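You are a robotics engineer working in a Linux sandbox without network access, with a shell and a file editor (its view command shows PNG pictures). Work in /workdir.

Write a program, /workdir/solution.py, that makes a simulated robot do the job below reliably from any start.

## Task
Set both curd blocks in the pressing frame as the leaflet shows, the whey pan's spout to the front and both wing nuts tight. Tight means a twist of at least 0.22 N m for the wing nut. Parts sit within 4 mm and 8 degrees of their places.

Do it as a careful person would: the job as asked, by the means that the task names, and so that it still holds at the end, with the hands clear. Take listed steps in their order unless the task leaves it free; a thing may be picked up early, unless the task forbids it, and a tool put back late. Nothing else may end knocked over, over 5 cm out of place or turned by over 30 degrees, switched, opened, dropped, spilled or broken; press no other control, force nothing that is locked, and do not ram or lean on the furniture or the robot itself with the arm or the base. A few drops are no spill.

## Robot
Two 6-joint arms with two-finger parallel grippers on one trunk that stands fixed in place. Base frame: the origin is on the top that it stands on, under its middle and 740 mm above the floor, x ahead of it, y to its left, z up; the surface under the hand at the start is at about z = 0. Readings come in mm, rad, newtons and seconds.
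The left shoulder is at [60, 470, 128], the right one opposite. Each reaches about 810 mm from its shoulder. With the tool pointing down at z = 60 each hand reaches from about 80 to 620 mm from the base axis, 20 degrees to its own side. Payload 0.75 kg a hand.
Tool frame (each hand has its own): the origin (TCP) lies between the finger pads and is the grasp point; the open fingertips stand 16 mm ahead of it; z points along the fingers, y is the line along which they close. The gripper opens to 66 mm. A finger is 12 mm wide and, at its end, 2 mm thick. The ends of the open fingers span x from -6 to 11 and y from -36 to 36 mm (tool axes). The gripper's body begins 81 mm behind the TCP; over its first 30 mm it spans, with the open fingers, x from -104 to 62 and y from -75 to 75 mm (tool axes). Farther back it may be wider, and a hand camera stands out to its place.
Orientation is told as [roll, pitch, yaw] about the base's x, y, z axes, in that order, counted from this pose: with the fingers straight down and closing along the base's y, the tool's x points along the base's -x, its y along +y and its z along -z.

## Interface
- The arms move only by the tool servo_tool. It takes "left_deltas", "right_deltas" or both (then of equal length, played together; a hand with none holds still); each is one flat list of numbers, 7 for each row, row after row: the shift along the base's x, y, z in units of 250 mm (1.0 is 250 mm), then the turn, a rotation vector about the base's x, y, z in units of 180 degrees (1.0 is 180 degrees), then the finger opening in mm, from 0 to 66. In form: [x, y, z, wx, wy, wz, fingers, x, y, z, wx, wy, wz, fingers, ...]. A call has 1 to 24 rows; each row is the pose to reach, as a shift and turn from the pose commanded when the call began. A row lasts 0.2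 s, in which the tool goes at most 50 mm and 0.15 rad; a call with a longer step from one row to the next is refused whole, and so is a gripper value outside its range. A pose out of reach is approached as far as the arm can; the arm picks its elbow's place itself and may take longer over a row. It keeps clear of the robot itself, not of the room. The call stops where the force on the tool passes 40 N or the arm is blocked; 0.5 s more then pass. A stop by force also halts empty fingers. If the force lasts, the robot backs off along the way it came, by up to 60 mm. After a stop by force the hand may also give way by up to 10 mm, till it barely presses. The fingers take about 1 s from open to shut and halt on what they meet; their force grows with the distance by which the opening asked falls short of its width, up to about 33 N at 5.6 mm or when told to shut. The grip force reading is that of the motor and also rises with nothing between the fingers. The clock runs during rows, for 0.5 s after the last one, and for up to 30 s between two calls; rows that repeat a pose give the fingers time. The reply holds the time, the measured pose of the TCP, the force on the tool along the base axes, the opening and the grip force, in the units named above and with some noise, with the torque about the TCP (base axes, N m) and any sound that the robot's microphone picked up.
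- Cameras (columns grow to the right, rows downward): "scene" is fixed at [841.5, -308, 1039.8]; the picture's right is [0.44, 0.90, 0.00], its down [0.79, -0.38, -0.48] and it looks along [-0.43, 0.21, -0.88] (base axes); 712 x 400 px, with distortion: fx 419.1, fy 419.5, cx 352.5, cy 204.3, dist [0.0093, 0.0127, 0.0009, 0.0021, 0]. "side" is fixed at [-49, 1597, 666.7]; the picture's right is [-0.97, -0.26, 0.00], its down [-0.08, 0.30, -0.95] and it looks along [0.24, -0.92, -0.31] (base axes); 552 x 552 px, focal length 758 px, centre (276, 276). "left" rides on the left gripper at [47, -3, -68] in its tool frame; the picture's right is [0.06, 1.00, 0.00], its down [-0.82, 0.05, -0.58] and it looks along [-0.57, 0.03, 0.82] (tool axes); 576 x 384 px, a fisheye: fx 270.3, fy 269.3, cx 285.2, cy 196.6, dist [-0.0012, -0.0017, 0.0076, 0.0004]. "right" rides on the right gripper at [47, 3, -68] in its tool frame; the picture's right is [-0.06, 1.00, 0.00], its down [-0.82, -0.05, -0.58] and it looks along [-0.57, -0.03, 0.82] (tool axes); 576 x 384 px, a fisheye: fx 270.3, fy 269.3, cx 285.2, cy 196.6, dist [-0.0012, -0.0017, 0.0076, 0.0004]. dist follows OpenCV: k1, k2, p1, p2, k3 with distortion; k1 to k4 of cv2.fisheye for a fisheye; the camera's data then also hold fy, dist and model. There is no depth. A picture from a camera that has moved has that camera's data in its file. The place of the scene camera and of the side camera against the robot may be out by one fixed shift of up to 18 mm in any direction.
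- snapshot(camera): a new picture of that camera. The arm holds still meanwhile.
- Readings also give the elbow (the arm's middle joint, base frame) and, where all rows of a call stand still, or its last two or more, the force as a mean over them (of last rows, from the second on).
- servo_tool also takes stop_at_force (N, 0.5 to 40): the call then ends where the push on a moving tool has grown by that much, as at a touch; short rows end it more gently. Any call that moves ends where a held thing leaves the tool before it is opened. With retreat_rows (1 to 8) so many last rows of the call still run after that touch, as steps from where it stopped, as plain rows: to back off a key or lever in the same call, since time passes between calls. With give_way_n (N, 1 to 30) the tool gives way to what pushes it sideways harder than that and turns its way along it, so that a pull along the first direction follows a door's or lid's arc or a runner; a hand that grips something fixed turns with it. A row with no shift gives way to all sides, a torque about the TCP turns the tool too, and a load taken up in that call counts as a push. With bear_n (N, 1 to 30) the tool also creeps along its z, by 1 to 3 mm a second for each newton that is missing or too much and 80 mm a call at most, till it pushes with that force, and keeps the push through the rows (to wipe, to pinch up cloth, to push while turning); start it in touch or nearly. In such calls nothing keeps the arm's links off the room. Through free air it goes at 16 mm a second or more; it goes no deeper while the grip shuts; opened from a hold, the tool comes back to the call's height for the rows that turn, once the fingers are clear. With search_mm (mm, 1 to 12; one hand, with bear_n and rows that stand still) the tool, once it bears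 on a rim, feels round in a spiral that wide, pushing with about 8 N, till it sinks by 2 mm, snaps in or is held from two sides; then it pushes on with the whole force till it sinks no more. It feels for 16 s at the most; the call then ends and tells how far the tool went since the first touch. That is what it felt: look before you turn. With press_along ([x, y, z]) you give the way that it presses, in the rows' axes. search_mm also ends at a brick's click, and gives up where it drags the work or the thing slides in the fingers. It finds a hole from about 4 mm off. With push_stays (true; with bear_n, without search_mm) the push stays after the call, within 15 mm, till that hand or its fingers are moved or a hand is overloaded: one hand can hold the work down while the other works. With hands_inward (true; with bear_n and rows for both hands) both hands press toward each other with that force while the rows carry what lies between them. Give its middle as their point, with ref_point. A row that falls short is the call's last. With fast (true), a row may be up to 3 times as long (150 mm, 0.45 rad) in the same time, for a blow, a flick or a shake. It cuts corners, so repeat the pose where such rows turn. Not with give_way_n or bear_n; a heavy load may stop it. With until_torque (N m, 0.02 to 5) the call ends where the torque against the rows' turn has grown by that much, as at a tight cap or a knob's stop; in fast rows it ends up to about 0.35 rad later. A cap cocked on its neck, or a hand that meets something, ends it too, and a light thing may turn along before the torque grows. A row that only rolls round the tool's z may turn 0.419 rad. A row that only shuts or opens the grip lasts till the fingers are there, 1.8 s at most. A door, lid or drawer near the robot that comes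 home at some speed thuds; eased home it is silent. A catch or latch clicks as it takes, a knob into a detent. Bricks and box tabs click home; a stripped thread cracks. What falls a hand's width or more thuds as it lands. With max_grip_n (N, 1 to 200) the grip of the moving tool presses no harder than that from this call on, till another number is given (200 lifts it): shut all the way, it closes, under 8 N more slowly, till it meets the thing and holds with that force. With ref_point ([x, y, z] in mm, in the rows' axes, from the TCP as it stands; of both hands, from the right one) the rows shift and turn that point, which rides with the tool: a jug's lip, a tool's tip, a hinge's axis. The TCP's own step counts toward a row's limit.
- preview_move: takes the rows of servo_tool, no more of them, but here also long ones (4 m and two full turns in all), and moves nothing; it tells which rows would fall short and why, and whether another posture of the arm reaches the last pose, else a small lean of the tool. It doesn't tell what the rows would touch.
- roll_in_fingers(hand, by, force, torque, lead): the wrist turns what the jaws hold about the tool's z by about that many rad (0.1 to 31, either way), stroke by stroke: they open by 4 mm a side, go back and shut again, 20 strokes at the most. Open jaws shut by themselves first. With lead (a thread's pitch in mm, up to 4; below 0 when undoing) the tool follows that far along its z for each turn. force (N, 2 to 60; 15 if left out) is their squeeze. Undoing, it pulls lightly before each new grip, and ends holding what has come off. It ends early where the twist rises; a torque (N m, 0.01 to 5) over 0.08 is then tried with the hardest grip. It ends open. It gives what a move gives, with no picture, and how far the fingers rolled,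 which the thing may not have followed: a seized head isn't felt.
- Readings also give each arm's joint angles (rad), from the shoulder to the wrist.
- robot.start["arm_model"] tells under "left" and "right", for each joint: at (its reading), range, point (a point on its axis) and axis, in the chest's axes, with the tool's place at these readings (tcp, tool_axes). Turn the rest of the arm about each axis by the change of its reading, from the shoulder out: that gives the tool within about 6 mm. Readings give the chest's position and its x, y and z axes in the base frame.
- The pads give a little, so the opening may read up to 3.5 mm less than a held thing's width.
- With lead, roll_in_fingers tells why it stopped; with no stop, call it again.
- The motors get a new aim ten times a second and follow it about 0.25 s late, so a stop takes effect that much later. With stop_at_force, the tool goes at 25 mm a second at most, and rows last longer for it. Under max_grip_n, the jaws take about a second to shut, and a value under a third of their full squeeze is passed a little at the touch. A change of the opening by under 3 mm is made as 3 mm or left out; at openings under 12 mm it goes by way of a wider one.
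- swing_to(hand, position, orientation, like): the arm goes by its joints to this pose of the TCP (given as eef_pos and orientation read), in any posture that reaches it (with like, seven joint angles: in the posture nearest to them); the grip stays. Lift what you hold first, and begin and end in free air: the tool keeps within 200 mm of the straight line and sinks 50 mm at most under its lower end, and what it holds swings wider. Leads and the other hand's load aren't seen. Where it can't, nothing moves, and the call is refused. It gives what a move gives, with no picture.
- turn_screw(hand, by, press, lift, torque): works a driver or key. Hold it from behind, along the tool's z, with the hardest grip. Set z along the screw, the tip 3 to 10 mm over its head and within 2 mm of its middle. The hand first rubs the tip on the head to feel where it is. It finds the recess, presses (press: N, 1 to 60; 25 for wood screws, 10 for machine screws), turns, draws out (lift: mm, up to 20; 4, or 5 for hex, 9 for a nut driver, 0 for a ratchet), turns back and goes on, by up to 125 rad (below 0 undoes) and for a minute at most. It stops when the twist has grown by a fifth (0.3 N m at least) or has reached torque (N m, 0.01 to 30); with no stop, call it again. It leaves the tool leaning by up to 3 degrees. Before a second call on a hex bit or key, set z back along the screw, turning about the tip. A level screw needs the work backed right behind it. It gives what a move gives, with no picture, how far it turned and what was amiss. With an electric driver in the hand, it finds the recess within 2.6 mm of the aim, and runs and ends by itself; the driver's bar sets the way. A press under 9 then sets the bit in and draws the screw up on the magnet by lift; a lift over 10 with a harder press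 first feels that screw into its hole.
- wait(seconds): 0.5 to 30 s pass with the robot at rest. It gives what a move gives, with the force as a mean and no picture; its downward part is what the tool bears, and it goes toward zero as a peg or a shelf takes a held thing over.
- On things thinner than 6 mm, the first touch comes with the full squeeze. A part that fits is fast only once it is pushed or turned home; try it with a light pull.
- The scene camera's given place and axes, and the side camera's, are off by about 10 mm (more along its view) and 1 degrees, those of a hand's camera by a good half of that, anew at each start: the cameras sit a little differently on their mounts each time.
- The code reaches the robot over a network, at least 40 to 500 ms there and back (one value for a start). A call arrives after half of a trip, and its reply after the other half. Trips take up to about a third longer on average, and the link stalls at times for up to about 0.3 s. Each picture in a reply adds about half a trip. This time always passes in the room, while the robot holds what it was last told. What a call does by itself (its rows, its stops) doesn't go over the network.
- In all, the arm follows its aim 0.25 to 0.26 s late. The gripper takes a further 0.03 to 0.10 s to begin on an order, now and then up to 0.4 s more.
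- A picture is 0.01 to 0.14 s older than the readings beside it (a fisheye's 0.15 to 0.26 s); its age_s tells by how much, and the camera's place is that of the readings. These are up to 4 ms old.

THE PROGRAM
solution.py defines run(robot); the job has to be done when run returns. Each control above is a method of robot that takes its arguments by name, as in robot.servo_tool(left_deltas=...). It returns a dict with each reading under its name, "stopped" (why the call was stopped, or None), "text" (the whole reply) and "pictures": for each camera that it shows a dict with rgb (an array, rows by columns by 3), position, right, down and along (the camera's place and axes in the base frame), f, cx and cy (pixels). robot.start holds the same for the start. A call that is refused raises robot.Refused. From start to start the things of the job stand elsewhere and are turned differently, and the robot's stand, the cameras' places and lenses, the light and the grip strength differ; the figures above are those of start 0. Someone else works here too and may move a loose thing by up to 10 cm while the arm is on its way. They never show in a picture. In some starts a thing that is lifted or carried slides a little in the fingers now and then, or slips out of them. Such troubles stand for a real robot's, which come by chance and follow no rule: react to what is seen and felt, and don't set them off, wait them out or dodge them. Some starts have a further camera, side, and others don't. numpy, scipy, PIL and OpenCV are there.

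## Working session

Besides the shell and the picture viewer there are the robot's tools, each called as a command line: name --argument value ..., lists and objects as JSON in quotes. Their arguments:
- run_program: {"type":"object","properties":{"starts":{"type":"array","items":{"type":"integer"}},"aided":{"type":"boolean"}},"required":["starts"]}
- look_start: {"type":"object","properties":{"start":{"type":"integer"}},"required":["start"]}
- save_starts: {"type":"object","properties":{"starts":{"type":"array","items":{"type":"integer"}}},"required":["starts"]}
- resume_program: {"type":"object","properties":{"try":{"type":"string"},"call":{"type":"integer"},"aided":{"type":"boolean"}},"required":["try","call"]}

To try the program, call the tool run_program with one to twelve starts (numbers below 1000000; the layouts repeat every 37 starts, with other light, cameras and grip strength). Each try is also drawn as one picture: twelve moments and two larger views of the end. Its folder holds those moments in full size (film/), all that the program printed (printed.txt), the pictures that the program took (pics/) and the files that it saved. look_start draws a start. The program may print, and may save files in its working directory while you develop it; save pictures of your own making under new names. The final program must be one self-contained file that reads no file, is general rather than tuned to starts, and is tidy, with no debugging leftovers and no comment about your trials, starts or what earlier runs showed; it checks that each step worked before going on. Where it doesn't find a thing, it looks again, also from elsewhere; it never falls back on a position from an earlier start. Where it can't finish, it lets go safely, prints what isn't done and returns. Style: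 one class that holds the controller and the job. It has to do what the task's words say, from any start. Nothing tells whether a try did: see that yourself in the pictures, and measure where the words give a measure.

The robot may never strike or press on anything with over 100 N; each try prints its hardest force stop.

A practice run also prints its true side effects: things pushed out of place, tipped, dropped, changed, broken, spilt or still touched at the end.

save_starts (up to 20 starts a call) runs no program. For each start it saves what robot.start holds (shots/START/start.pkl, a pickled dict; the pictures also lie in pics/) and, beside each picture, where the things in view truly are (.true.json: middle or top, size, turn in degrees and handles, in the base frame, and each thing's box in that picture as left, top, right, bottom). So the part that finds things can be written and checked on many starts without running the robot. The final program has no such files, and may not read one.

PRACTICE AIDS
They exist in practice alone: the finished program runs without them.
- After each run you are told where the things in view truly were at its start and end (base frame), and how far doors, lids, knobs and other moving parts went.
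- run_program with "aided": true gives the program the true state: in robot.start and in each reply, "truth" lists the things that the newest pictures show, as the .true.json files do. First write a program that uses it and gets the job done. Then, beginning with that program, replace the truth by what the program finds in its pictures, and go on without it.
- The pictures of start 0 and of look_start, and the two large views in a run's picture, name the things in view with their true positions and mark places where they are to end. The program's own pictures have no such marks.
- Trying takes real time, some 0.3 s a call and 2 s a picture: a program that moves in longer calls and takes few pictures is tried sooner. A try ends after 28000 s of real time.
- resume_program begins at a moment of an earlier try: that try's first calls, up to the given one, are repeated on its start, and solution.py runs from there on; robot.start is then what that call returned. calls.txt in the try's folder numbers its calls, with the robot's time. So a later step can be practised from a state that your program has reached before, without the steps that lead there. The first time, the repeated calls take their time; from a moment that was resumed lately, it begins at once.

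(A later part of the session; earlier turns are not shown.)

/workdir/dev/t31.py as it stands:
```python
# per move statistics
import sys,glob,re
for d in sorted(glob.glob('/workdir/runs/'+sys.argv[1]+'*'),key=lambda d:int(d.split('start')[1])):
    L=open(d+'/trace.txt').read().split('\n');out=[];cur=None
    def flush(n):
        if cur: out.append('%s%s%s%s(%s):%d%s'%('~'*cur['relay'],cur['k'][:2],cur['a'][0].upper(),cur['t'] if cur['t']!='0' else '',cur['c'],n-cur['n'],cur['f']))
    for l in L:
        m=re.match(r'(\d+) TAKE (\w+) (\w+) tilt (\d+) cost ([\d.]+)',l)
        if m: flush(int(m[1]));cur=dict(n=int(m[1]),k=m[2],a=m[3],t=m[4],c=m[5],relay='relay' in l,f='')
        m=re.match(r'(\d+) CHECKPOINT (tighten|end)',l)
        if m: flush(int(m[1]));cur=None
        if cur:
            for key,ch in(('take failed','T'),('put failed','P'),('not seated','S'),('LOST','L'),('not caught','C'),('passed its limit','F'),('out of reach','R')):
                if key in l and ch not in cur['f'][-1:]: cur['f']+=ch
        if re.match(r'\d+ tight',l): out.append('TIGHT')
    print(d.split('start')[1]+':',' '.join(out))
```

run_program --starts '[24,26,27,28,29,30,32,33,34,35,36,56]'

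```text
start 24: the program ran to its end; ended at 627 s after 314 calls; force stops 0; side effects: none; picture: runs/030_start24/film.png
truly, at the start (base frame, mm): whey pan middle [294.0, 255.0, 9.0], turned -90.0 degrees; mould guide middle [474.0, 333.0, 15.0], turned 130.0 degrees; baby mould middle [531.0, -264.0, 33.0], turned 78.0 degrees; curd block middle [402.0, -211.0, 23.0], turned -120.0 degrees; mould follower middle [171.0, 21.0, 18.0], turned -89.0 degrees; press spring middle [626.0, -336.0, 20.0], turned 45.0 degrees; spring pad middle [152.0, 353.0, 9.0], turned 73.0 degrees; baby mould middle [510.0, -149.0, 33.0], turned 138.0 degrees; curd block middle [431.0, -317.0, 23.0], turned -128.0 degrees; mould follower middle [201.0, -372.0, 18.0], turned -163.0 degrees; press spring middle [404.0, -517.0, 20.0], turned 47.0 degrees; spring pad middle [132.0, 152.0, 9.0], turned -19.0 degrees; pressing bar middle [479.0, 76.0, 9.0], turned 121.0 degrees; wing nut middle [341.0, -306.0, 13.0], turned -125.0 degrees; wing nut middle [133.0, -283.0, 13.0], turned -52.0 degrees
truly, at the end (base frame, mm): whey pan middle [353.0, -41.0, 29.0], turned -90.0 degrees; mould guide middle [369.0, -42.0, 39.0], turned -90.0 degrees; baby mould middle [370.0, -89.0, 57.0], turned 78.0 degrees; curd block middle [369.0, -88.0, 51.0], turned -58.0 degrees; mould follower middle [369.0, -88.0, 92.0], turned -122.0 degrees; press spring middle [626.0, -336.0, 20.0], turned 45.0 degrees; spring pad middle [152.0, 353.0, 9.0], turned 73.0 degrees; baby mould middle [369.0, 6.0, 57.0], turned 167.0 degrees; curd block middle [368.0, 5.0, 51.0], turned -100.0 degrees; mould follower middle [369.0, 6.0, 92.0], turned -104.0 degrees; press spring middle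 [404.0, -517.0, 20.0], turned 47.0 degrees; spring pad middle [132.0, 152.0, 9.0], turned -19.0 degrees; pressing bar middle [479.0, 76.0, 9.0], turned 121.0 degrees; wing nut middle [341.0, -306.0, 13.0], turned -125.0 degrees; wing nut middle [133.0, -283.0, 13.0], turned -52.0 degrees
Not done, as not found: follower. Not in place: bar, follower, spring, spring, pad, pad, nut, nut. Wing nuts not tight: 2.
calls 314 cpu 45 7 0

start 26: the program ran to its end; ended at 1370 s after 692 calls; force stops 0; side effects: none; picture: runs/030_start26/film.png
truly, at the start (base frame, mm): whey pan middle [242.0, 201.0, 9.0], turned -106.0 degrees; mould guide middle [386.0, 215.0, 15.0], turned -86.0 degrees; baby mould middle [473.0, -111.0, 33.0], turned -108.0 degrees; curd block middle [411.0, -317.0, 23.0], turned 117.0 degrees; mould follower middle [194.0, -163.0, 18.0], turned -8.0 degrees; press spring middle [165.0, -312.0, 20.0], turned -177.0 degrees; spring pad middle [399.0, 415.0, 9.0], turned 156.0 degrees; baby mould middle [520.0, -416.0, 33.0], turned 121.0 degrees; curd block middle [299.0, -458.0, 23.0], turned 148.0 degrees; mould follower middle [66.0, -321.0, 18.0], turned 140.0 degrees; press spring middle [278.0, -617.0, 20.0], turned 158.0 degrees; spring pad middle [363.0, 355.0, 9.0], turned -112.0 degrees; pressing bar middle [480.0, 159.0, 9.0], turned -96.0 degrees; wing nut middle [218.0, -246.0, 13.0], turned -76.0 degrees; wing nut middle [202.0, -418.0, 13.0], turned -37.0 degrees; leaflet middle [642.0, -98.0, 133.0], turned -91.0 degrees
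truly, at the end (base frame, mm): whey pan middle [304.0, -90.0, 29.0], turned -90.0 degrees; mould guide middle [321.0, -90.0, 39.0], turned 91.0 degrees; baby mould middle [323.0, -138.0, 57.0], turned -1.0 degrees; curd block middle [323.0, -137.0, 51.0], turned 149.0 degrees; mould follower middle [321.0, -40.0, 92.0], turned -21.0 degrees; press spring middle [320.0, -41.0, 106.0], turned -175.0 degrees; spring pad middle [320.0, -40.0, 127.0], turned 81.0 degrees; baby mould middle [321.0, -42.0, 57.0], turned -178.0 degrees; curd block middle [320.0, -43.0, 51.0], turned -156.0 degrees; mould follower middle [323.0, -139.0, 92.0], turned 95.0 degrees; press spring middle [322.0, -139.0, 106.0], turned -111.0 degrees; spring pad middle [321.0, -139.0, 127.0], turned 53.0 degrees; pressing bar middle [320.0, -91.0, 146.0], turned -90.0 degrees; wing nut middle [320.0, 18.0, 167.0], turned 82.0 degrees; wing nut middle [320.0, -198.0, 167.0], turned 154.0 degrees
calls 692 cpu 82 15 2

start 27: the program ran to its end; ended at 1341 s after 689 calls; force stops 0; side effects: none; picture: runs/030_start27/film.png
truly, at the start (base frame, mm): whey pan middle [161.0, 162.0, 9.0], turned -78.0 degrees; mould guide middle [321.0, 186.0, 15.0], turned -110.0 degrees; baby mould middle [657.0, -380.0, 33.0], turned 60.0 degrees; curd block middle [332.0, -239.0, 23.0], turned -75.0 degrees; mould follower middle [244.0, -320.0, 18.0], turned 2.0 degrees; press spring middle [349.0, -330.0, 20.0], turned -114.0 degrees; spring pad middle [466.0, 448.0, 9.0], turned -15.0 degrees; baby mould middle [436.0, -487.0, 33.0], turned -127.0 degrees; curd block middle [454.0, -347.0, 23.0], turned 43.0 degrees; mould follower middle [225.0, -418.0, 18.0], turned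 155.0 degrees; press spring middle [452.0, -220.0, 20.0], turned -160.0 degrees; spring pad middle [364.0, 364.0, 9.0], turned -63.0 degrees; pressing bar middle [515.0, 254.0, 9.0], turned -87.0 degrees; wing nut middle [239.0, -195.0, 13.0], turned -58.0 degrees; wing nut middle [136.0, -294.0, 13.0], turned -106.0 degrees; leaflet middle [675.0, -69.0, 133.0], turned -88.0 degrees
truly, at the end (base frame, mm): whey pan middle [354.0, -41.0, 29.0], turned -90.0 degrees; mould guide middle [370.0, -40.0, 39.0], turned 90.0 degrees; baby mould middle [370.0, -87.0, 57.0], turned -16.0 degrees; curd block middle [369.0, -86.0, 51.0], turned -56.0 degrees; mould follower middle [370.0, -87.0, 92.0], turned -1.0 degrees; press spring middle [370.0, -87.0, 106.0], turned -98.0 degrees; spring pad middle [369.0, 8.0, 127.0], turned -47.0 degrees; baby mould middle [370.0, 7.0, 57.0], turned -66.0 degrees; curd block middle [369.0, 8.0, 51.0], turned 91.0 degrees; mould follower middle [370.0, 8.0, 92.0], turned 170.0 degrees; press spring middle [369.0, 8.0, 106.0], turned -145.0 degrees; spring pad middle [369.0, -87.0, 127.0], turned 81.0 degrees; pressing bar middle [371.0, -41.0, 146.0], turned 90.0 degrees; wing nut middle [370.0, 68.0, 167.0], turned 63.0 degrees; wing nut middle [370.0, -148.0, 167.0], turned 17.0 degrees
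calls 689 cpu 75 15 2

start 28: the program ran to its end; ended at 1325 s after 654 calls; force stops 0; side effects: none; picture: runs/030_start28/film.png
truly, at the start (base frame, mm): whey pan middle [187.0, 276.0, 9.0], turned -78.0 degrees; mould guide middle [356.0, 280.0, 15.0], turned -90.0 degrees; baby mould middle [457.0, -131.0, 33.0], turned -179.0 degrees; curd block middle [382.0, -197.0, 23.0], turned -100.0 degrees; mould follower middle [250.0, -490.0, 18.0], turned -90.0 degrees; press spring middle [212.0, -195.0, 20.0], turned 52.0 degrees; spring pad middle [108.0, 78.0, 9.0], turned -58.0 degrees; baby mould middle [444.0, -407.0, 33.0], turned -106.0 degrees; curd block middle [293.0, -200.0, 23.0], turned 78.0 degrees; mould follower middle [500.0, -310.0, 18.0], turned 21.0 degrees; press spring middle [366.0, -427.0, 20.0], turned -125.0 degrees; spring pad middle [208.0, 448.0, 9.0], turned -11.0 degrees; pressing bar middle [480.0, 89.0, 9.0], turned 91.0 degrees; wing nut middle [204.0, -113.0, 13.0], turned 78.0 degrees; wing nut middle [149.0, -247.0, 13.0], turned -99.0 degrees; leaflet middle [627.0, 10.0, 133.0], turned -89.0 degrees
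truly, at the end (base frame, mm): whey pan middle [303.0, 11.0, 29.0], turned -90.0 degrees; mould guide middle [320.0, 10.0, 39.0], turned -90.0 degrees; baby mould middle [320.0, 58.0, 57.0], turned -150.0 degrees; curd block middle [320.0, -37.0, 51.0], turned -86.0 degrees; mould follower middle [321.0, -37.0, 92.0], turned -35.0 degrees; press spring middle [319.0, 58.0, 106.0], turned 65.0 degrees; spring pad middle [320.0, 58.0, 127.0], turned -118.0 degrees; baby mould middle [320.0, -38.0, 57.0], turned -77.0 degrees; curd block middle [319.0, 58.0, 51.0], turned 93.0 degrees; mould follower middle [320.0, 58.0, 92.0], turned 66.0 degrees; press spring middle [320.0, -37.0, 106.0], turned -84.0 degrees; spring pad middle [319.0, -37.0, 127.0], turned 143.0 degrees; pressing bar middle [321.0, 10.0, 146.0], turned 90.0 degrees; wing nut middle [320.0, 118.0, 167.0], turned -89.0 degrees; wing nut middle [320.0, -98.0, 167.0], turned 26.0 degrees
calls 654 cpu 72 15 2

start 29: the program ran to its end; ended at 1206 s after 645 calls; force stops 0; side effects: none; picture: runs/030_start29/film.png
truly, at the start (base frame, mm): whey pan middle [193.0, 243.0, 9.0], turned -40.0 degrees; mould guide middle [362.0, 283.0, 15.0], turned 94.0 degrees; baby mould middle [224.0, -118.0, 33.0], turned -145.0 degrees; curd block middle [332.0, -186.0, 23.0], turned -81.0 degrees; mould follower middle [444.0, -63.0, 18.0], turned -71.0 degrees; press spring middle [214.0, -293.0, 20.0], turned 120.0 degrees; spring pad middle [339.0, 428.0, 9.0], turned 175.0 degrees; baby mould middle [449.0, -209.0, 33.0], turned 156.0 degrees; curd block middle [419.0, -290.0, 23.0], turned -94.0 degrees; mould follower middle [315.0, -409.0, 18.0], turned -5.0 degrees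; press spring middle [422.0, -471.0, 20.0], turned -103.0 degrees; spring pad middle [406.0, 445.0, 9.0], turned 97.0 degrees; pressing bar middle [482.0, 261.0, 9.0], turned 89.0 degrees; wing nut middle [242.0, -223.0, 13.0], turned -79.0 degrees; wing nut middle [146.0, -279.0, 13.0], turned -119.0 degrees; leaflet middle [635.0, 4.0, 133.0], turned -90.0 degrees
truly, at the end (base frame, mm): whey pan middle [303.0, 10.0, 29.0], turned -90.0 degrees; mould guide middle [320.0, 10.0, 39.0], turned 90.0 degrees; baby mould middle [321.0, 59.0, 57.0], turned -145.0 degrees; curd block middle [321.0, -38.0, 51.0], turned -64.0 degrees; mould follower middle [321.0, 59.0, 92.0], turned -43.0 degrees; press spring middle [320.0, 59.0, 106.0], turned 166.0 degrees; spring pad middle [321.0, -36.0, 127.0], turned 161.0 degrees; baby mould middle [321.0, -38.0, 57.0], turned 139.0 degrees; curd block middle [322.0, 58.0, 51.0], turned -49.0 degrees; mould follower middle [321.0, -38.0, 92.0], turned 39.0 degrees; press spring middle [321.0, -37.0, 106.0], turned -46.0 degrees; spring pad middle [320.0, 59.0, 127.0], turned 39.0 degrees; pressing bar middle [320.0, 9.0, 146.0], turned 90.0 degrees; wing nut middle [320.0, 118.0, 167.0], turned 88.0 degrees; wing nut middle [320.0, -98.0, 167.0], turned 16.0 degrees
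calls 645 cpu 74 15 2

start 30: the program ran to its end; ended at 1416 s after 714 calls; force stops 0; side effects: none; picture: runs/030_start30/film.png
truly, at the start (base frame, mm): whey pan middle [285.0, 286.0, 9.0], turned -90.0 degrees; mould guide middle [398.0, 334.0, 15.0], turned 90.0 degrees; baby mould middle [610.0, -330.0, 33.0], turned 133.0 degrees; curd block middle [323.0, -121.0, 23.0], turned -71.0 degrees; mould follower middle [176.0, 122.0, 18.0], turned -148.0 degrees; press spring middle [150.0, -356.0, 20.0], turned -161.0 degrees; spring pad middle [99.0, 242.0, 9.0], turned 48.0 degrees; baby mould middle [527.0, -65.0, 33.0], turned 163.0 degrees; curd block middle [396.0, -269.0, 23.0], turned 150.0 degrees; mould follower middle [254.0, -27.0, 18.0], turned -157.0 degrees; press spring middle [433.0, -193.0, 20.0], turned 58.0 degrees; spring pad middle [341.0, 565.0, 9.0], turned 129.0 degrees; pressing bar middle [505.0, 150.0, 9.0], turned 85.0 degrees; wing nut middle [170.0, -41.0, 13.0], turned -106.0 degrees; wing nut middle [307.0, -297.0, 13.0], turned -100.0 degrees
truly, at the end (base frame, mm): whey pan middle [353.0, 60.0, 29.0], turned -90.0 degrees; mould guide middle [370.0, 60.0, 39.0], turned 90.0 degrees; baby mould middle [370.0, 107.0, 57.0], turned 180.0 degrees; curd block middle [370.0, 11.0, 51.0], turned -24.0 degrees; mould follower middle [369.0, 12.0, 92.0], turned -133.0 degrees; press spring middle [369.0, 13.0, 106.0], turned 64.0 degrees; spring pad middle [370.0, 107.0, 127.0], turned 79.0 degrees; baby mould middle [369.0, 12.0, 57.0], turned 104.0 degrees; curd block middle [369.0, 107.0, 51.0], turned -129.0 degrees; mould follower middle [370.0, 106.0, 92.0], turned -125.0 degrees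; press spring middle [371.0, 107.0, 106.0], turned -32.0 degrees; spring pad middle [369.0, 13.0, 127.0], turned 55.0 degrees; pressing bar middle [370.0, 60.0, 146.0], turned 90.0 degrees; wing nut middle [370.0, -48.0, 167.0], turned 24.0 degrees; wing nut middle [370.0, 168.0, 167.0], turned 98.0 degrees
calls 714 cpu 83 15 2

start 32: the program ran to its end; ended at 1160 s after 549 calls; force stops 0; side effects: none; picture: runs/030_start32/film.png
truly, at the start (base frame, mm): whey pan middle [299.0, 248.0, 9.0], turned -76.0 degrees; mould guide middle [463.0, 169.0, 15.0], turned -80.0 degrees; baby mould middle [468.0, -73.0, 33.0], turned 38.0 degrees; curd block middle [371.0, -244.0, 23.0], turned -76.0 degrees; mould follower middle [526.0, -473.0, 18.0], turned -38.0 degrees; press spring middle [170.0, -19.0, 20.0], turned 63.0 degrees; spring pad middle [136.0, 332.0, 9.0], turned 62.0 degrees; baby mould middle [341.0, -351.0, 33.0], turned 144.0 degrees; curd block middle [469.0, -365.0, 23.0], turned -100.0 degrees; mould follower middle [312.0, -494.0, 18.0], turned -177.0 degrees; press spring middle [84.0, -240.0, 20.0], turned 73.0 degrees; spring pad middle [99.0, 137.0, 9.0], turned 155.0 degrees; pressing bar middle [597.0, 333.0, 9.0], turned -95.0 degrees; wing nut middle [297.0, -165.0, 13.0], turned -53.0 degrees; wing nut middle [200.0, -259.0, 13.0], turned -84.0 degrees; leaflet middle [671.0, -47.0, 133.0], turned -90.0 degrees
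truly, at the end (base frame, mm): whey pan middle [353.0, -40.0, 29.0], turned -90.0 degrees; mould guide middle [371.0, -40.0, 39.0], turned -89.0 degrees; baby mould middle [369.0, 8.0, 57.0], turned 53.0 degrees; curd block middle [369.0, 7.0, 51.0], turned -57.0 degrees; mould follower middle [370.0, 8.0, 92.0], turned 6.0 degrees; press spring middle [371.0, 8.0, 106.0], turned 32.0 degrees; spring pad middle [373.0, -87.0, 127.0], turned -103.0 degrees; baby mould middle [373.0, -88.0, 57.0], turned 158.0 degrees; curd block middle [372.0, -90.0, 51.0], turned -63.0 degrees; mould follower middle [374.0, -88.0, 92.0], turned -115.0 degrees; press spring middle [373.0, -87.0, 106.0], turned 42.0 degrees; spring pad middle [371.0, 9.0, 127.0], turned -161.0 degrees; pressing bar middle [371.0, -39.0, 146.0], turned -90.0 degrees; wing nut middle [297.0, -165.0, 13.0], turned -53.0 degrees; wing nut middle [370.0, -148.0, 167.0], turned 17.0 degrees
Not done, as the nut cannot be reached. Not in place: nut. Wing nuts not tight: 1.
calls 549 cpu 68 14 1

start 33: the program ran to its end; ended at 1354 s after 713 calls; force stops 0; side effects: none; picture: runs/030_start33/film.png
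truly, at the start (base frame, mm): whey pan middle [165.0, 196.0, 9.0], turned -93.0 degrees; mould guide middle [445.0, 292.0, 15.0], turned -78.0 degrees; baby mould middle [518.0, -4.0, 33.0], turned -170.0 degrees; curd block middle [380.0, -147.0, 23.0], turned -111.0 degrees; mould follower middle [258.0, -310.0, 18.0], turned -105.0 degrees; press spring middle [162.0, -373.0, 20.0], turned -105.0 degrees; spring pad middle [253.0, 501.0, 9.0], turned -143.0 degrees; baby mould middle [489.0, -313.0, 33.0], turned -60.0 degrees; curd block middle [393.0, -291.0, 23.0], turned -78.0 degrees; mould follower middle [262.0, -65.0, 18.0], turned -75.0 degrees; press spring middle [353.0, -393.0, 20.0], turned -55.0 degrees; spring pad middle [335.0, 497.0, 9.0], turned 87.0 degrees; pressing bar middle [544.0, 394.0, 9.0], turned -90.0 degrees; wing nut middle [160.0, -138.0, 13.0], turned -115.0 degrees; wing nut middle [331.0, -233.0, 13.0], turned -102.0 degrees
truly, at the end (base frame, mm): whey pan middle [353.0, 60.0, 29.0], turned -90.0 degrees; mould guide middle [370.0, 59.0, 39.0], turned -90.0 degrees; baby mould middle [369.0, 10.0, 57.0], turned 177.0 degrees; curd block middle [368.0, 10.0, 51.0], turned -94.0 degrees; mould follower middle [369.0, 11.0, 92.0], turned 121.0 degrees; press spring middle [370.0, 108.0, 106.0], turned 90.0 degrees; spring pad middle [370.0, 12.0, 127.0], turned 143.0 degrees; baby mould middle [370.0, 107.0, 57.0], turned -59.0 degrees; curd block middle [369.0, 108.0, 51.0], turned -3.0 degrees; mould follower middle [370.0, 108.0, 92.0], turned 30.0 degrees; press spring middle [369.0, 12.0, 106.0], turned -142.0 degrees; spring pad middle [370.0, 108.0, 127.0], turned 42.0 degrees; pressing bar middle [370.0, 60.0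, 146.0], turned -90.0 degrees; wing nut middle [370.0, -48.0, 167.0], turned 24.0 degrees; wing nut middle [370.0, 168.0, 167.0], turned 100.0 degrees
calls 713 cpu 75 15 2

start 34: the program ran to its end; ended at 1041 s after 549 calls; force stops 0; side effects: none; picture: runs/030_start34/film.png
truly, at the start (base frame, mm): whey pan middle [257.0, 147.0, 9.0], turned -70.0 degrees; mould guide middle [418.0, 237.0, 15.0], turned 96.0 degrees; baby mould middle [471.0, -110.0, 33.0], turned 22.0 degrees; curd block middle [458.0, -260.0, 23.0], turned -35.0 degrees; mould follower middle [268.0, -26.0, 18.0], turned -25.0 degrees; press spring middle [369.0, -449.0, 20.0], turned -65.0 degrees; spring pad middle [253.0, 414.0, 9.0], turned 35.0 degrees; baby mould middle [533.0, -369.0, 33.0], turned 112.0 degrees; curd block middle [416.0, -382.0, 23.0], turned 156.0 degrees; mould follower middle [224.0, -149.0, 18.0], turned -6.0 degrees; press spring middle [386.0, -614.0, 20.0], turned 84.0 degrees; spring pad middle [408.0, 371.0, 9.0], turned 170.0 degrees; pressing bar middle [535.0, 140.0, 9.0], turned -90.0 degrees; wing nut middle [344.0, -296.0, 13.0], turned -89.0 degrees; wing nut middle [148.0, -283.0, 13.0], turned -70.0 degrees; leaflet middle [676.0, -87.0, 133.0], turned -91.0 degrees
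truly, at the end (base frame, mm): whey pan middle [354.0, -90.0, 29.0], turned -90.0 degrees; mould guide middle [370.0, -89.0, 39.0], turned -91.0 degrees; baby mould middle [370.0, -138.0, 57.0], turned -55.0 degrees; curd block middle [370.0, -139.0, 51.0], turned -21.0 degrees; mould follower middle [371.0, -137.0, 92.0], turned -100.0 degrees; press spring middle [370.0, -41.0, 106.0], turned -5.0 degrees; spring pad middle [370.0, -139.0, 127.0], turned -174.0 degrees; baby mould middle [371.0, -41.0, 57.0], turned 171.0 degrees; mould follower middle [371.0, -41.0, 92.0], turned -6.0 degrees; press spring middle [371.0, -138.0, 106.0], turned 152.0 degrees; spring pad middle [370.0, -40.0, 127.0], turned 156.0 degrees; pressing bar middle [369.0, -91.0, 146.0], turned -90.0 degrees; wing nut middle [344.0, -296.0, 13.0], turned -89.0 degrees; wing nut middle [370.0, -198.0, 167.0], turned 12.0 degrees
Not done, as the nut cannot be reached. Not in place: nut. Wing nuts not tight: 1.
calls 549 cpu 66 14 1

start 35: the program ran to its end; ended at 1764 s after 849 calls; force stops 0; side effects: none; picture: runs/030_start35/film.png
truly, at the start (base frame, mm): whey pan middle [301.0, 256.0, 9.0], turned -79.0 degrees; mould guide middle [439.0, 273.0, 15.0], turned -90.0 degrees; baby mould middle [498.0, -312.0, 33.0], turned -57.0 degrees; curd block middle [496.0, -133.0, 23.0], turned -21.0 degrees; mould follower middle [277.0, 42.0, 18.0], turned 95.0 degrees; press spring middle [250.0, -82.0, 20.0], turned -46.0 degrees; spring pad middle [332.0, 408.0, 9.0], turned -161.0 degrees; baby mould middle [339.0, -346.0, 33.0], turned 155.0 degrees; curd block middle [405.0, -225.0, 23.0], turned -85.0 degrees; mould follower middle [417.0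, -496.0, 18.0], turned -24.0 degrees; press spring middle [287.0, -219.0, 20.0], turned -90.0 degrees; spring pad middle [150.0, 131.0, 9.0], turned -74.0 degrees; pressing bar middle [526.0, 84.0, 9.0], turned -87.0 degrees; wing nut middle [167.0, -218.0, 13.0], turned -59.0 degrees; wing nut middle [240.0, -385.0, 13.0], turned -66.0 degrees; leaflet middle [678.0, -69.0, 133.0], turned -90.0 degrees
truly, at the end (base frame, mm): whey pan middle [353.0, -41.0, 29.0], turned -90.0 degrees; mould guide middle [370.0, -40.0, 39.0], turned 90.0 degrees; baby mould middle [370.0, 10.0, 57.0], turned 1.0 degrees; curd block middle [370.0, 10.0, 51.0], turned -10.0 degrees; mould follower middle [370.0, 9.0, 92.0], turned 79.0 degrees; press spring middle [369.0, 9.0, 106.0], turned -63.0 degrees; spring pad middle [370.0, -88.0, 127.0], turned -12.0 degrees; baby mould middle [370.0, -87.0, 57.0], turned 152.0 degrees; curd block middle [369.0, -88.0, 51.0], turned -27.0 degrees; mould follower middle [371.0, -87.0, 92.0], turned 34.0 degrees; press spring middle [371.0, -88.0, 106.0], turned -122.0 degrees; spring pad middle [369.0, 8.0, 127.0], turned -103.0 degrees; pressing bar middle [369.0, -41.0, 146.0], turned -90.0 degrees; wing nut middle [370.0, -148.0, 167.0], turned 18.0 degrees; wing nut middle [370.0, 68.0, 167.0], turned 87.0 degrees
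calls 849 cpu 113 15 2

start 36: the program ran to its end; ended at 59 s after 29 calls; force stops 0; side effects: none; picture: runs/030_start36/film.png
truly, at the start (base frame, mm): whey pan middle [175.0, 130.0, 9.0], turned -94.0 degrees; mould guide middle [325.0, 166.0, 15.0], turned -109.0 degrees; baby mould middle [460.0, -77.0, 33.0], turned 76.0 degrees; curd block middle [509.0, -245.0, 23.0], turned -114.0 degrees; mould follower middle [258.0, -247.0, 18.0], turned -172.0 degrees; press spring middle [296.0, -345.0, 20.0], turned 55.0 degrees; spring pad middle [168.0, 268.0, 9.0], turned -33.0 degrees; baby mould middle [291.0, -563.0, 33.0], turned 138.0 degrees; curd block middle [504.0, -414.0, 23.0], turned -118.0 degrees; mould follower middle [255.0, -48.0, 18.0], turned 91.0 degrees; press spring middle [429.0, -267.0, 20.0], turned 93.0 degrees; spring pad middle [299.0, 346.0, 9.0], turned -135.0 degrees; pressing bar middle [504.0, 197.0, 9.0], turned 91.0 degrees; wing nut middle [192.0, -198.0, 13.0], turned -111.0 degrees; wing nut middle [224.0, -318.0, 13.0], turned -112.0 degrees
truly, at the end (base frame, mm): whey pan middle [175.0, 130.0, 9.0], turned -94.0 degrees; mould guide middle [325.0, 166.0, 15.0], turned -109.0 degrees; baby mould middle [460.0, -77.0, 33.0], turned 76.0 degrees; curd block middle [509.0, -245.0, 23.0], turned -114.0 degrees; mould follower middle [258.0, -247.0, 18.0], turned -172.0 degrees; press spring middle [296.0, -345.0, 20.0], turned 55.0 degrees; spring pad middle [168.0, 268.0, 9.0], turned -33.0 degrees; baby mould middle [291.0, -563.0, 33.0], turned 138.0 degrees; curd block middle [504.0, -414.0, 23.0], turned -118.0 degrees; mould follower middle [255.0, -48.0, 18.0], turned 91.0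 degrees; press spring middle [429.0, -267.0, 20.0], turned 93.0 degrees; spring pad middle [299.0, 346.0, 9.0], turned -135.0 degrees; pressing bar middle [504.0, 197.0, 9.0], turned 91.0 degrees; wing nut middle [192.0, -198.0, 13.0], turned -111.0 degrees; wing nut middle [224.0, -318.0, 13.0], turned -112.0 degrees
Not done, as the pan cannot be reached. Not in place: pan, bar, guide, mould, mould, curd, curd, follower, follower, spring, spring, pad, pad, nut, nut. Wing nuts not tight: 2.
calls 29 cpu 10 0 0

start 56: the program ran to its end; ended at 1169 s after 636 calls; force stops 0; side effects: none; picture: runs/030_start56/film.png
truly, at the start (base frame, mm): whey pan middle [260.0, 296.0, 9.0], turned -101.0 degrees; mould guide middle [443.0, 234.0, 15.0], turned -65.0 degrees; baby mould middle [520.0, -255.0, 33.0], turned 115.0 degrees; curd block middle [394.0, -198.0, 23.0], turned -60.0 degrees; mould follower middle [244.0, 43.0, 18.0], turned -92.0 degrees; press spring middle [216.0, -347.0, 20.0], turned 70.0 degrees; spring pad middle [282.0, 488.0, 9.0], turned 94.0 degrees; baby mould middle [691.0, -349.0, 33.0], turned 17.0 degrees; curd block middle [418.0, -342.0, 23.0], turned -92.0 degrees; mould follower middle [289.0, -379.0, 18.0], turned -177.0 degrees; press spring middle [628.0, -278.0, 20.0], turned 67.0 degrees; spring pad middle [444.0, 471.0, 9.0], turned 142.0 degrees; pressing bar middle [551.0, 279.0, 9.0], turned -90.0 degrees; wing nut middle [175.0, -140.0, 13.0], turned 22.0 degrees; wing nut middle [240.0, -232.0, 13.0], turned -91.0 degrees
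truly, at the end (base frame, mm): whey pan middle [353.0, 9.0, 29.0], turned -89.0 degrees; mould guide middle [371.0, 10.0, 39.0], turned -90.0 degrees; baby mould middle [371.0, 57.0, 57.0], turned 145.0 degrees; curd block middle [373.0, 58.0, 51.0], turned -16.0 degrees; mould follower middle [372.0, 57.0, 92.0], turned -77.0 degrees; press spring middle [369.0, -38.0, 106.0], turned 98.0 degrees; spring pad middle [370.0, 57.0, 127.0], turned 33.0 degrees; baby mould middle [371.0, -38.0, 57.0], turned -25.0 degrees; curd block middle [371.0, -39.0, 51.0], turned -56.0 degrees; mould follower middle [370.0, -38.0, 92.0], turned -133.0 degrees; press spring middle [371.0, 57.0, 106.0], turned 111.0 degrees; spring pad middle [370.0, -37.0, 127.0], turned 128.0 degrees; pressing bar middle [370.0, 10.0, 146.0], turned -90.0 degrees; wing nut middle [370.0, 118.0, 167.0], turned -85.0 degrees; wing nut middle [370.0, -98.0, 167.0], turned 21.0 degrees
calls 636 cpu 75 15 2
```

```bash
cd /workdir/dev; cat tr.sh; cat rp.py; echo ----; ./tr.sh 030_24 255 314 220
```

```text
#!/bin/bash
# tr.sh run_start from to [width]
awk -v a=$2 -v b=$3 '{n=$1+0} n>=a&&n<=b' /workdir/runs/${1/_/_start}/trace.txt | sed 's/stops so far: [^/]*//; s/  */ /g; s/\[ /[/g; s/ \]/]/g' | grep -v 'TEXT *$' | cut -c1-${4:-150}
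# tolerant replay of a recorded run from one of its checkpoints
from viz import *
import glob,sys
class Stop(Exception): pass
class Player:
    class Refused(Exception): pass
    def __init__(s,log,i,stop): s.log,s.i,s.stop=log,i,stop;s.last=next(r for n,k,r in log[i::-1] if n!='snapshot');s.c=None
    def snapshot(s,camera):
        while s.log[s.i+1][0]!='snapshot': s.i+=1;s.last=s.log[s.i][2];s.c.take_readings(s.last)
        s.i+=1
        if s.i>s.stop: raise Stop
        return unpack(s.log[s.i][2])
    def move(s,**k):
        if s.i+1>s.stop: raise Stop
        if s.log[s.i+1][0]!='snapshot': s.i+=1;s.last=s.log[s.i][2]
        return s.last
    servo_tool=swing_to=move
def points(run): return pickle.load(open('/workdir/runs/'+run.replace('_','_start')+'/notes.pkl','rb'))[1]
def restore(run,call,stop=10**6,cls=CurdPress):
    d=run.replace('_','_start');log=readlog(d);pts=points(run)
    c=cls.__new__(cls);c.__dict__.update(pickle.loads(pts[call]));c.robot=Player(log,call,stop);c.robot.c=c
    for t in c.things: t.shape=SHAPES[t.kind]
    return c
def trace(run): return open('/workdir/runs/'+run.replace('_','_start')+'/trace.txt').read().split('\n')
def marks(run,kind): return [int(l.split()[0]) for l in trace(run) if l.endswith('CHECKPOINT '+kind)]
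def seat_args(c,kind):
    I=c.installed;k=sum(t.kind==kind for t in I);of=lambda n:[t for t in I if t.kind==n]
    if kind=='pan': return c.frame,shift(z=20)
    if kind=='guide': return I[0],shift(z=4)
    if kind=='mould': return I[1],shift(y=(RING_Y,-RING_Y)[k])
    if kind=='curd': return of('mould')[k],shift(z=4)
    if kind=='follower': return of('mould')[k],shift(z=50)
    if kind=='spring': return of('follower')[k],shift(z=12)
    if kind=='pad': return of('spring')[k],shift(z=32)
    if kind=='bar': return c.frame,shift(z=SHOULDER_Z)
    return c.frame,shift(0,SIDES[k]*STUD_Y,STUD_TOP-3)
----
 255 fingers 34 -> 33.7 F [-3.1 -4.8 0.4]
 256 glide err [-0.3 0.1 -0.6] [-0. -0. -0.] F [-0.2 0. -3.5] w 33.7 
 257 look r follower sup 0.77 rel [-1.7 -0. 7.1] lean 0.1 yaw 1.0 | fr99 pa95 ba99 gu66 mo81 mo73 fo77 fo59
 258 glide err [0.8 0.4 -1.8] [-0.1 0. -0.2] F [-5.3 -6.9 -3.5] w 33.7 
 259 look r follower sup 0.98 rel [-0.9 -2.2 13.1] lean 2.1 yaw 75.0 | fr97 pa91 ba94 gu70 mo71 mo82 fo98 fo55
259 LOST follower [369.1 -100.4 87.6]
 260 look r follower sup 0.00 rel [-0.9 -1.6 -74.5] lean 0.1 yaw 1.0 | fr97 pa92 ba97 gu67 mo81 mo80 fo64
260 not seated follower
260 take failed follower
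 262 look r follower sup 0.00 rel [-1. -1.6 -74.5] lean 0.1 yaw 1.0 | fr82 pa81 ba99 gu86 mo86 mo84 fo27 sp100 nu66
 264 look r follower sup 0.00 rel [-1. -1.6 -74.5] lean 0.1 yaw 1.0 | fr84 pa80 ba91 gu72 mo64 mo64 fo15 sp100 nu83 nu89
 266 look r follower sup 0.00 rel [-1. -1.6 -74.5] lean 0.1 yaw 1.0 | fr96 ba100 sp100 sp100 pa100 nu92
 268 look r follower sup 0.00 rel [-1.1 -1.7 -74.5] lean 0.1 yaw 1.0 | fr84 pa79 ba99 gu95 mo74 mo94 fo75 sp100 pa100 pa98 nu91 nu92
 271 look l follower sup 0.00 rel [-1.1 -1.7 -74.5] lean 0.1 yaw 1.0 | fr75 pa88 ba79 gu90 mo94 mo93 fo81 sp100 pa100
 274 look r follower sup 0.00 rel [-1.1 -1.7 -74.5] lean 0.1 yaw 1.0 | fr90 pa77 ba100 gu82 mo75 mo74 fo71 sp100 nu94 nu85
 277 look l follower sup 0.00 rel [-1.1 -1.7 -74.6] lean 0.1 yaw 1.0 | fr100 pa87 ba100 gu63 mo79 mo79 fo55 sp100 sp100 pa100 nu92
 280 look r follower sup 0.00 rel [-1.1 -1.7 -74.6] lean 0.1 yaw 1.0 | fr100 pa62 ba90 mo100 sp100 nu82 nu77
 283 look l follower sup 0.00 rel [-1. -1.7 -74.6] lean 0.1 yaw 1.0 | fr76 pa86 gu88 mo87 mo80 fo100 sp100 pa100 pa95 nu93 nu86
 286 look r follower sup 0.00 rel [-1. -1.7 -74.6] lean 0.1 yaw 1.0 | fr96 ba88 sp94
 289 look l follower sup 0.00 rel [-1. -1.7 -74.6] lean 0.1 yaw 1.0 | fr100 pa100 ba100 pa89
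 292 look r follower sup 0.00 rel [-1. -1.8 -74.6] lean 0.1 yaw 1.0 | fr92 pa57 pa100 pa100 nu92 nu79
 295 look r follower sup 0.00 rel [-1. -1.8 -74.6] lean 0.1 yaw 1.0 | fr80 pa78 ba100 gu68 sp92 nu72
 298 look l follower sup 0.00 rel [-1. -1.8 -74.6] lean 0.1 yaw 1.0 | fr86 pa76 ba97 gu88 mo98 mo100 fo91 pa91
 300 look l follower sup 0.00 rel [-1. -1.8 -74.6] lean 0.1 yaw 1.0 | fr100 ba70 pa95 pa100
 303 look r follower sup 0.00 rel [-1. -1.9 -74.6] lean 0.1 yaw 1.0 | fr75 nu100
 306 look l follower sup 0.00 rel [-0.9 -1.9 -74.6] lean 0.1 yaw 1.0 | fr93 ba87 pa91
 309 look l follower sup 0.00 rel [-0.9 -1.9 -74.6] lean 0.1 yaw 1.0 | fr100 ba65
 311 look l follower sup 0.00 rel [-0.9 -1.9 -74.6] lean 0.1 yaw 1.0 | fr87 ba100
 313 look l follower sup 0.00 rel [-0.9 -1.9 -74.6] lean 0.1 yaw 1.0 | ba100
314 CHECKPOINT end
```

```bash
cd /workdir/dev; cat ../runs/030_start36/trace.txt | cut -c1-220; echo; tail -n 12 ../runs/030_start32/trace.txt | cut -c1-220; echo; tail -n 12 ../runs/030_start34/trace.txt | cut -c1-220; python t31.py 030
```

```text
   9 look r  | 
   11 look r  | fo89 sp98 sp90
   13 look r  | mo100 cu84 cu85 fo97 sp100 sp88
   15 look r  | fr78 cu89 cu71 fo94 fo100 sp100 sp100 nu77 nu71
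   17 look r  | fr69 gu86 mo96 cu90 fo100 fo97 sp92 sp89 nu73 nu77
   20 look l  | fr90 ba99 gu95 mo100 cu88 cu78 sp88
   22 look l  | fr78 pa100 ba100 gu98 mo95 cu79 cu100 fo100 fo100 sp75 sp100 pa91 nu82 nu86
   24 look l  | pa96 ba100 gu99 pa100 pa100
   26 look l  | pa87 ba99 gu98 pa100
   28 look l  | fr100 pa95 ba100 gu99 fo93 fo99 pa100 pa95 nu96 nu100
28 frame [377.  -87.4] 0
28 CHECKPOINT pan
29 CHECKPOINT end

   539 roll q6 1.407 () tool [   0.9 -109.6  178.3] F [-2.9 -2.5 -2.1] T 0.09 -0.11 0.04 w 28.1 False
   540 roll q6 1.429 () tool [   0.7 -109.4  178.4] F [-0.7 -1.7 -0.8] T -0.12 0.07 0.15 w 28.5 False
   541 roll q6 1.443 () tool [   0.7 -109.4  178.3] F [-1.6 -1.8 -1.1] T 0.07 0.07 0.47 w 28.5 False
   542 roll q6 1.463 () tool [   0.7 -109.4  178.4] F [-2.8 -3.5 -2.6] T 0.17 -0.36 0.48 w 28.5 False
   543 roll q6 1.487 () tool [   0.6 -109.4  178.4] F [-2.5 -3.2 -2.4] T 0.17 -0.34 0.53 w 28.5 False
   544 roll q6 1.342 () tool [   0.7 -109.5  178.4] F [-1.5 -0.3 -0.3] T -0.03 -0.02 0.00 w 28.1 False
   545 fingers 66.0 -> 65.9 F [2.7 2.2 1.4]
545 tight right gap 0.1
   546 look r nut sup 0.86 rel [  0.2  -0.  -10. ] lean 0.0 yaw -72.9 | fr97 pa96 ba99 gu76 mo63 mo62 fo46 sp100 nu79 nu86
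   548 glide err [-1.  -0.   2.9] [ 0.3  0.  -0.1] F [-0.9  0.1 -2.7] w 65.9 
548 CHECKPOINT nut
549 CHECKPOINT end

   539 roll q6 1.401 (0.08,) tool [   1.8 -109.6  180.8] F [-1.7 -2.3 -0.6] T 0.10 -0.08 -0.04 w 27.8 True
   540 roll q6 1.424 () tool [   1.7 -109.5  180.9] F [ 0.1  0.3 -1.3] T 0.06 0.00 0.01 w 27.8 False
   541 roll q6 1.449 () tool [   1.7 -109.4  180.9] F [-0.6 -1.5 -1. ] T 0.05 -0.05 0.17 w 28.0 False
   542 roll q6 1.459 () tool [   1.6 -109.4  180.9] F [-1.8 -1.6 -0.4] T 0.04 -0.03 0.39 w 28.0 False
   543 roll q6 1.478 () tool [   1.5 -109.4  180.9] F [-2.4 -1.8 -2. ] T 0.12 -0.11 0.52 w 28.0 False
   544 roll q6 1.333 () tool [   1.3 -109.2  181. ] F [ 0.7  0.4 -0.1] T -0.09 0.01 0.01 w 27.8 False
   545 fingers 66.0 -> 65.8 F [-1.4 -0.4 -0.9]
545 tight right gap 0.1
   546 look r nut sup 0.83 rel [  0.4   0.  -10. ] lean 0.1 yaw -78.1 | fr99 pa96 ba99 gu79 mo94 fo62 sp100 nu76 nu83
   548 glide err [0.9 0.4 1.9] [-0.  0.  0.] F [ 0.1 -0.3 -3. ] w 65.8 
548 CHECKPOINT nut
549 CHECKPOINT end
24: paL16(2.7):24 guL24(1.3):26 moR8(0.2):33 moR8(0.1):21 cuR16(1.6):26 cuR(1.1):27 foR16(0.7):11L foR8(0.9):27 foR(0.6):22S foR8(1.0):69LST
26: ~paL(0.1):19 paR16(1.3):28 guL32(1.7):26 moR8(0.1):26 moR8(0.3):27 cuR(1.0):22 cuR(1.0):20 foR(0.4):4T foR(0.4):22 foR8(0.7):23 spR(0.1):22 spR(0.1):23 paL16(0.5):32 paL40(1.5):56 baL32(1.7):35 nuR(0.3):31 TIGHT ~nuR8(0.2):21 nuL(0.8):27 TIGHT
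27: paL16(1.8):24 guL16(1.1):42 moR16(0.3):25 moR16(0.7):4T moR32(1.5):35 cuR16(1.6):25 cuR(1.0):23 foR16(0.7):12L foR16(0.8):26 foR(0.6):21 spR16(0.3):21 spR(0.1):28 paL16(0.5):21 paL32(1.3):27 baL24(1.4):38 nuR(0.1):31 TIGHT ~nuR(0.0):20 nuL(0.4):33 TIGHT
28: paL8(1.3):29 guL(0.1):29 moR16(0.3):25 moR8(0.1):24 cuR16(1.8):25 cuR(1.0):22 foR16(0.8):23 foR(0.4):22 spR16(0.7):25 spR(0.1):24 paL(0.2):9RT paL(0.3):28 paL16(0.9):33 baL8(0.5):28 nuR(0.1):28 TIGHT ~nuR8(0.2):20 nuL(0.2):33 TIGHT
29: paL8(1.2):33 guL(0.1):34 moR16(0.3):26 moR8(0.1):23 cuR16(1.8):21 cuR(1.0):23 foR16(0.8):20 foR(0.4):22 spR24(0.7):21 spR(0.1):27 paL(0.2):34 paL16(0.6):30 baL8(0.4):25 nuR(0.1):26 TIGHT ~nuR8(0.2):20 nuL(0.2):28 TIGHT
30: paL16(2.0):26 guL(0.1):42 moR32(0.9):26 moR32(1.4):34 ~cuR(0.0):20 cuL(1.0):24 cuR16(2.1):23 foL(0.4):24 foL8(0.6):20 spR40(1.4):26 spR16(0.8):26 paL(0.2):22 paL8(0.5):30 baL8(0.3):25S baL16(0.6):28 nuR(1.5):39 TIGHT ~nuR(0.0):20 nuL(0.1):27 TIGHT
32: paL16(2.1):24 guL24(1.2):25 moR8(0.2):6T moR8(0.2):29 moR8(0.3):24 cuR16(1.6):23 cuR(1.0):26 foR16(0.7):26 foR(0.4):26S foR8(0.7):11T spR16(0.3):27 spR(0.1):24 paL16(0.5):21 paL32(1.3):25 baL32(1.5):42S baR16(0.4):30 nuR(0.1):29 TIGHT
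33: paL8(1.3):25 guL(0.1):21 moR32(0.9):6T moR32(1.1):26 moL32(1.1):22 ~cuR(0.0):21 cuL(1.0):25 cuR16(2.0):29 foL8(0.7):27 foR8(1.3):34S foL16(0.7):5T spR40(1.5):32 spR16(0.8):34 paL(0.1):30 paL16(0.5):25 baL8(0.3):27R nuR(1.2):7T nuR(1.3):25 TIGHT ~nuR8(0.4):21 nuL(0.2):34 TIGHT
34: ~paL(0.1):19 paR8(1.6):22 ~guL(0.0):22 guR(0.2):28 moR8(0.1):21 moR8(0.3):21 cuR8(1.3):22 cuR(1.0):20 foR8(0.6):20 foR(0.4):21 spR8(0.2):22 spR(0.1):22 paL24(0.9):34 paL40(2.0):29 baL40(2.0):41S baR(0.2):31 nuR(0.1):28 TIGHT
35: paL16(2.1):107P paR8(1.3):27 guL24(1.0):28 moR8(0.2):25 moR8(0.1):34 cuR16(1.6):23 cuR(1.0):26 foR16(0.7):26 foR(0.4):23 spR16(0.3):30 spR(0.1):20 paR16(0.4):34 paL32(1.3):26 baL32(1.5):78S baR16(0.4):27 nuR(0.1):30 TIGHT ~nuR(0.1):21 nuL(0.5):34 TIGHT
36: 
56: paL16(1.4):33 guL8(0.4):21 moR24(0.5):24 moR24(1.3):34 cuR24(2.1):26 cuR8(1.2):21 foL(0.4):21 foR(0.7):24 spR24(0.7):21 spR8(0.2):25 paL8(0.3):34 paL24(0.8):25 baL16(1.0):26 nuR(0.1):27 TIGHT ~nuR(0.1):19 nuL(0.2):32 TIGHT
```

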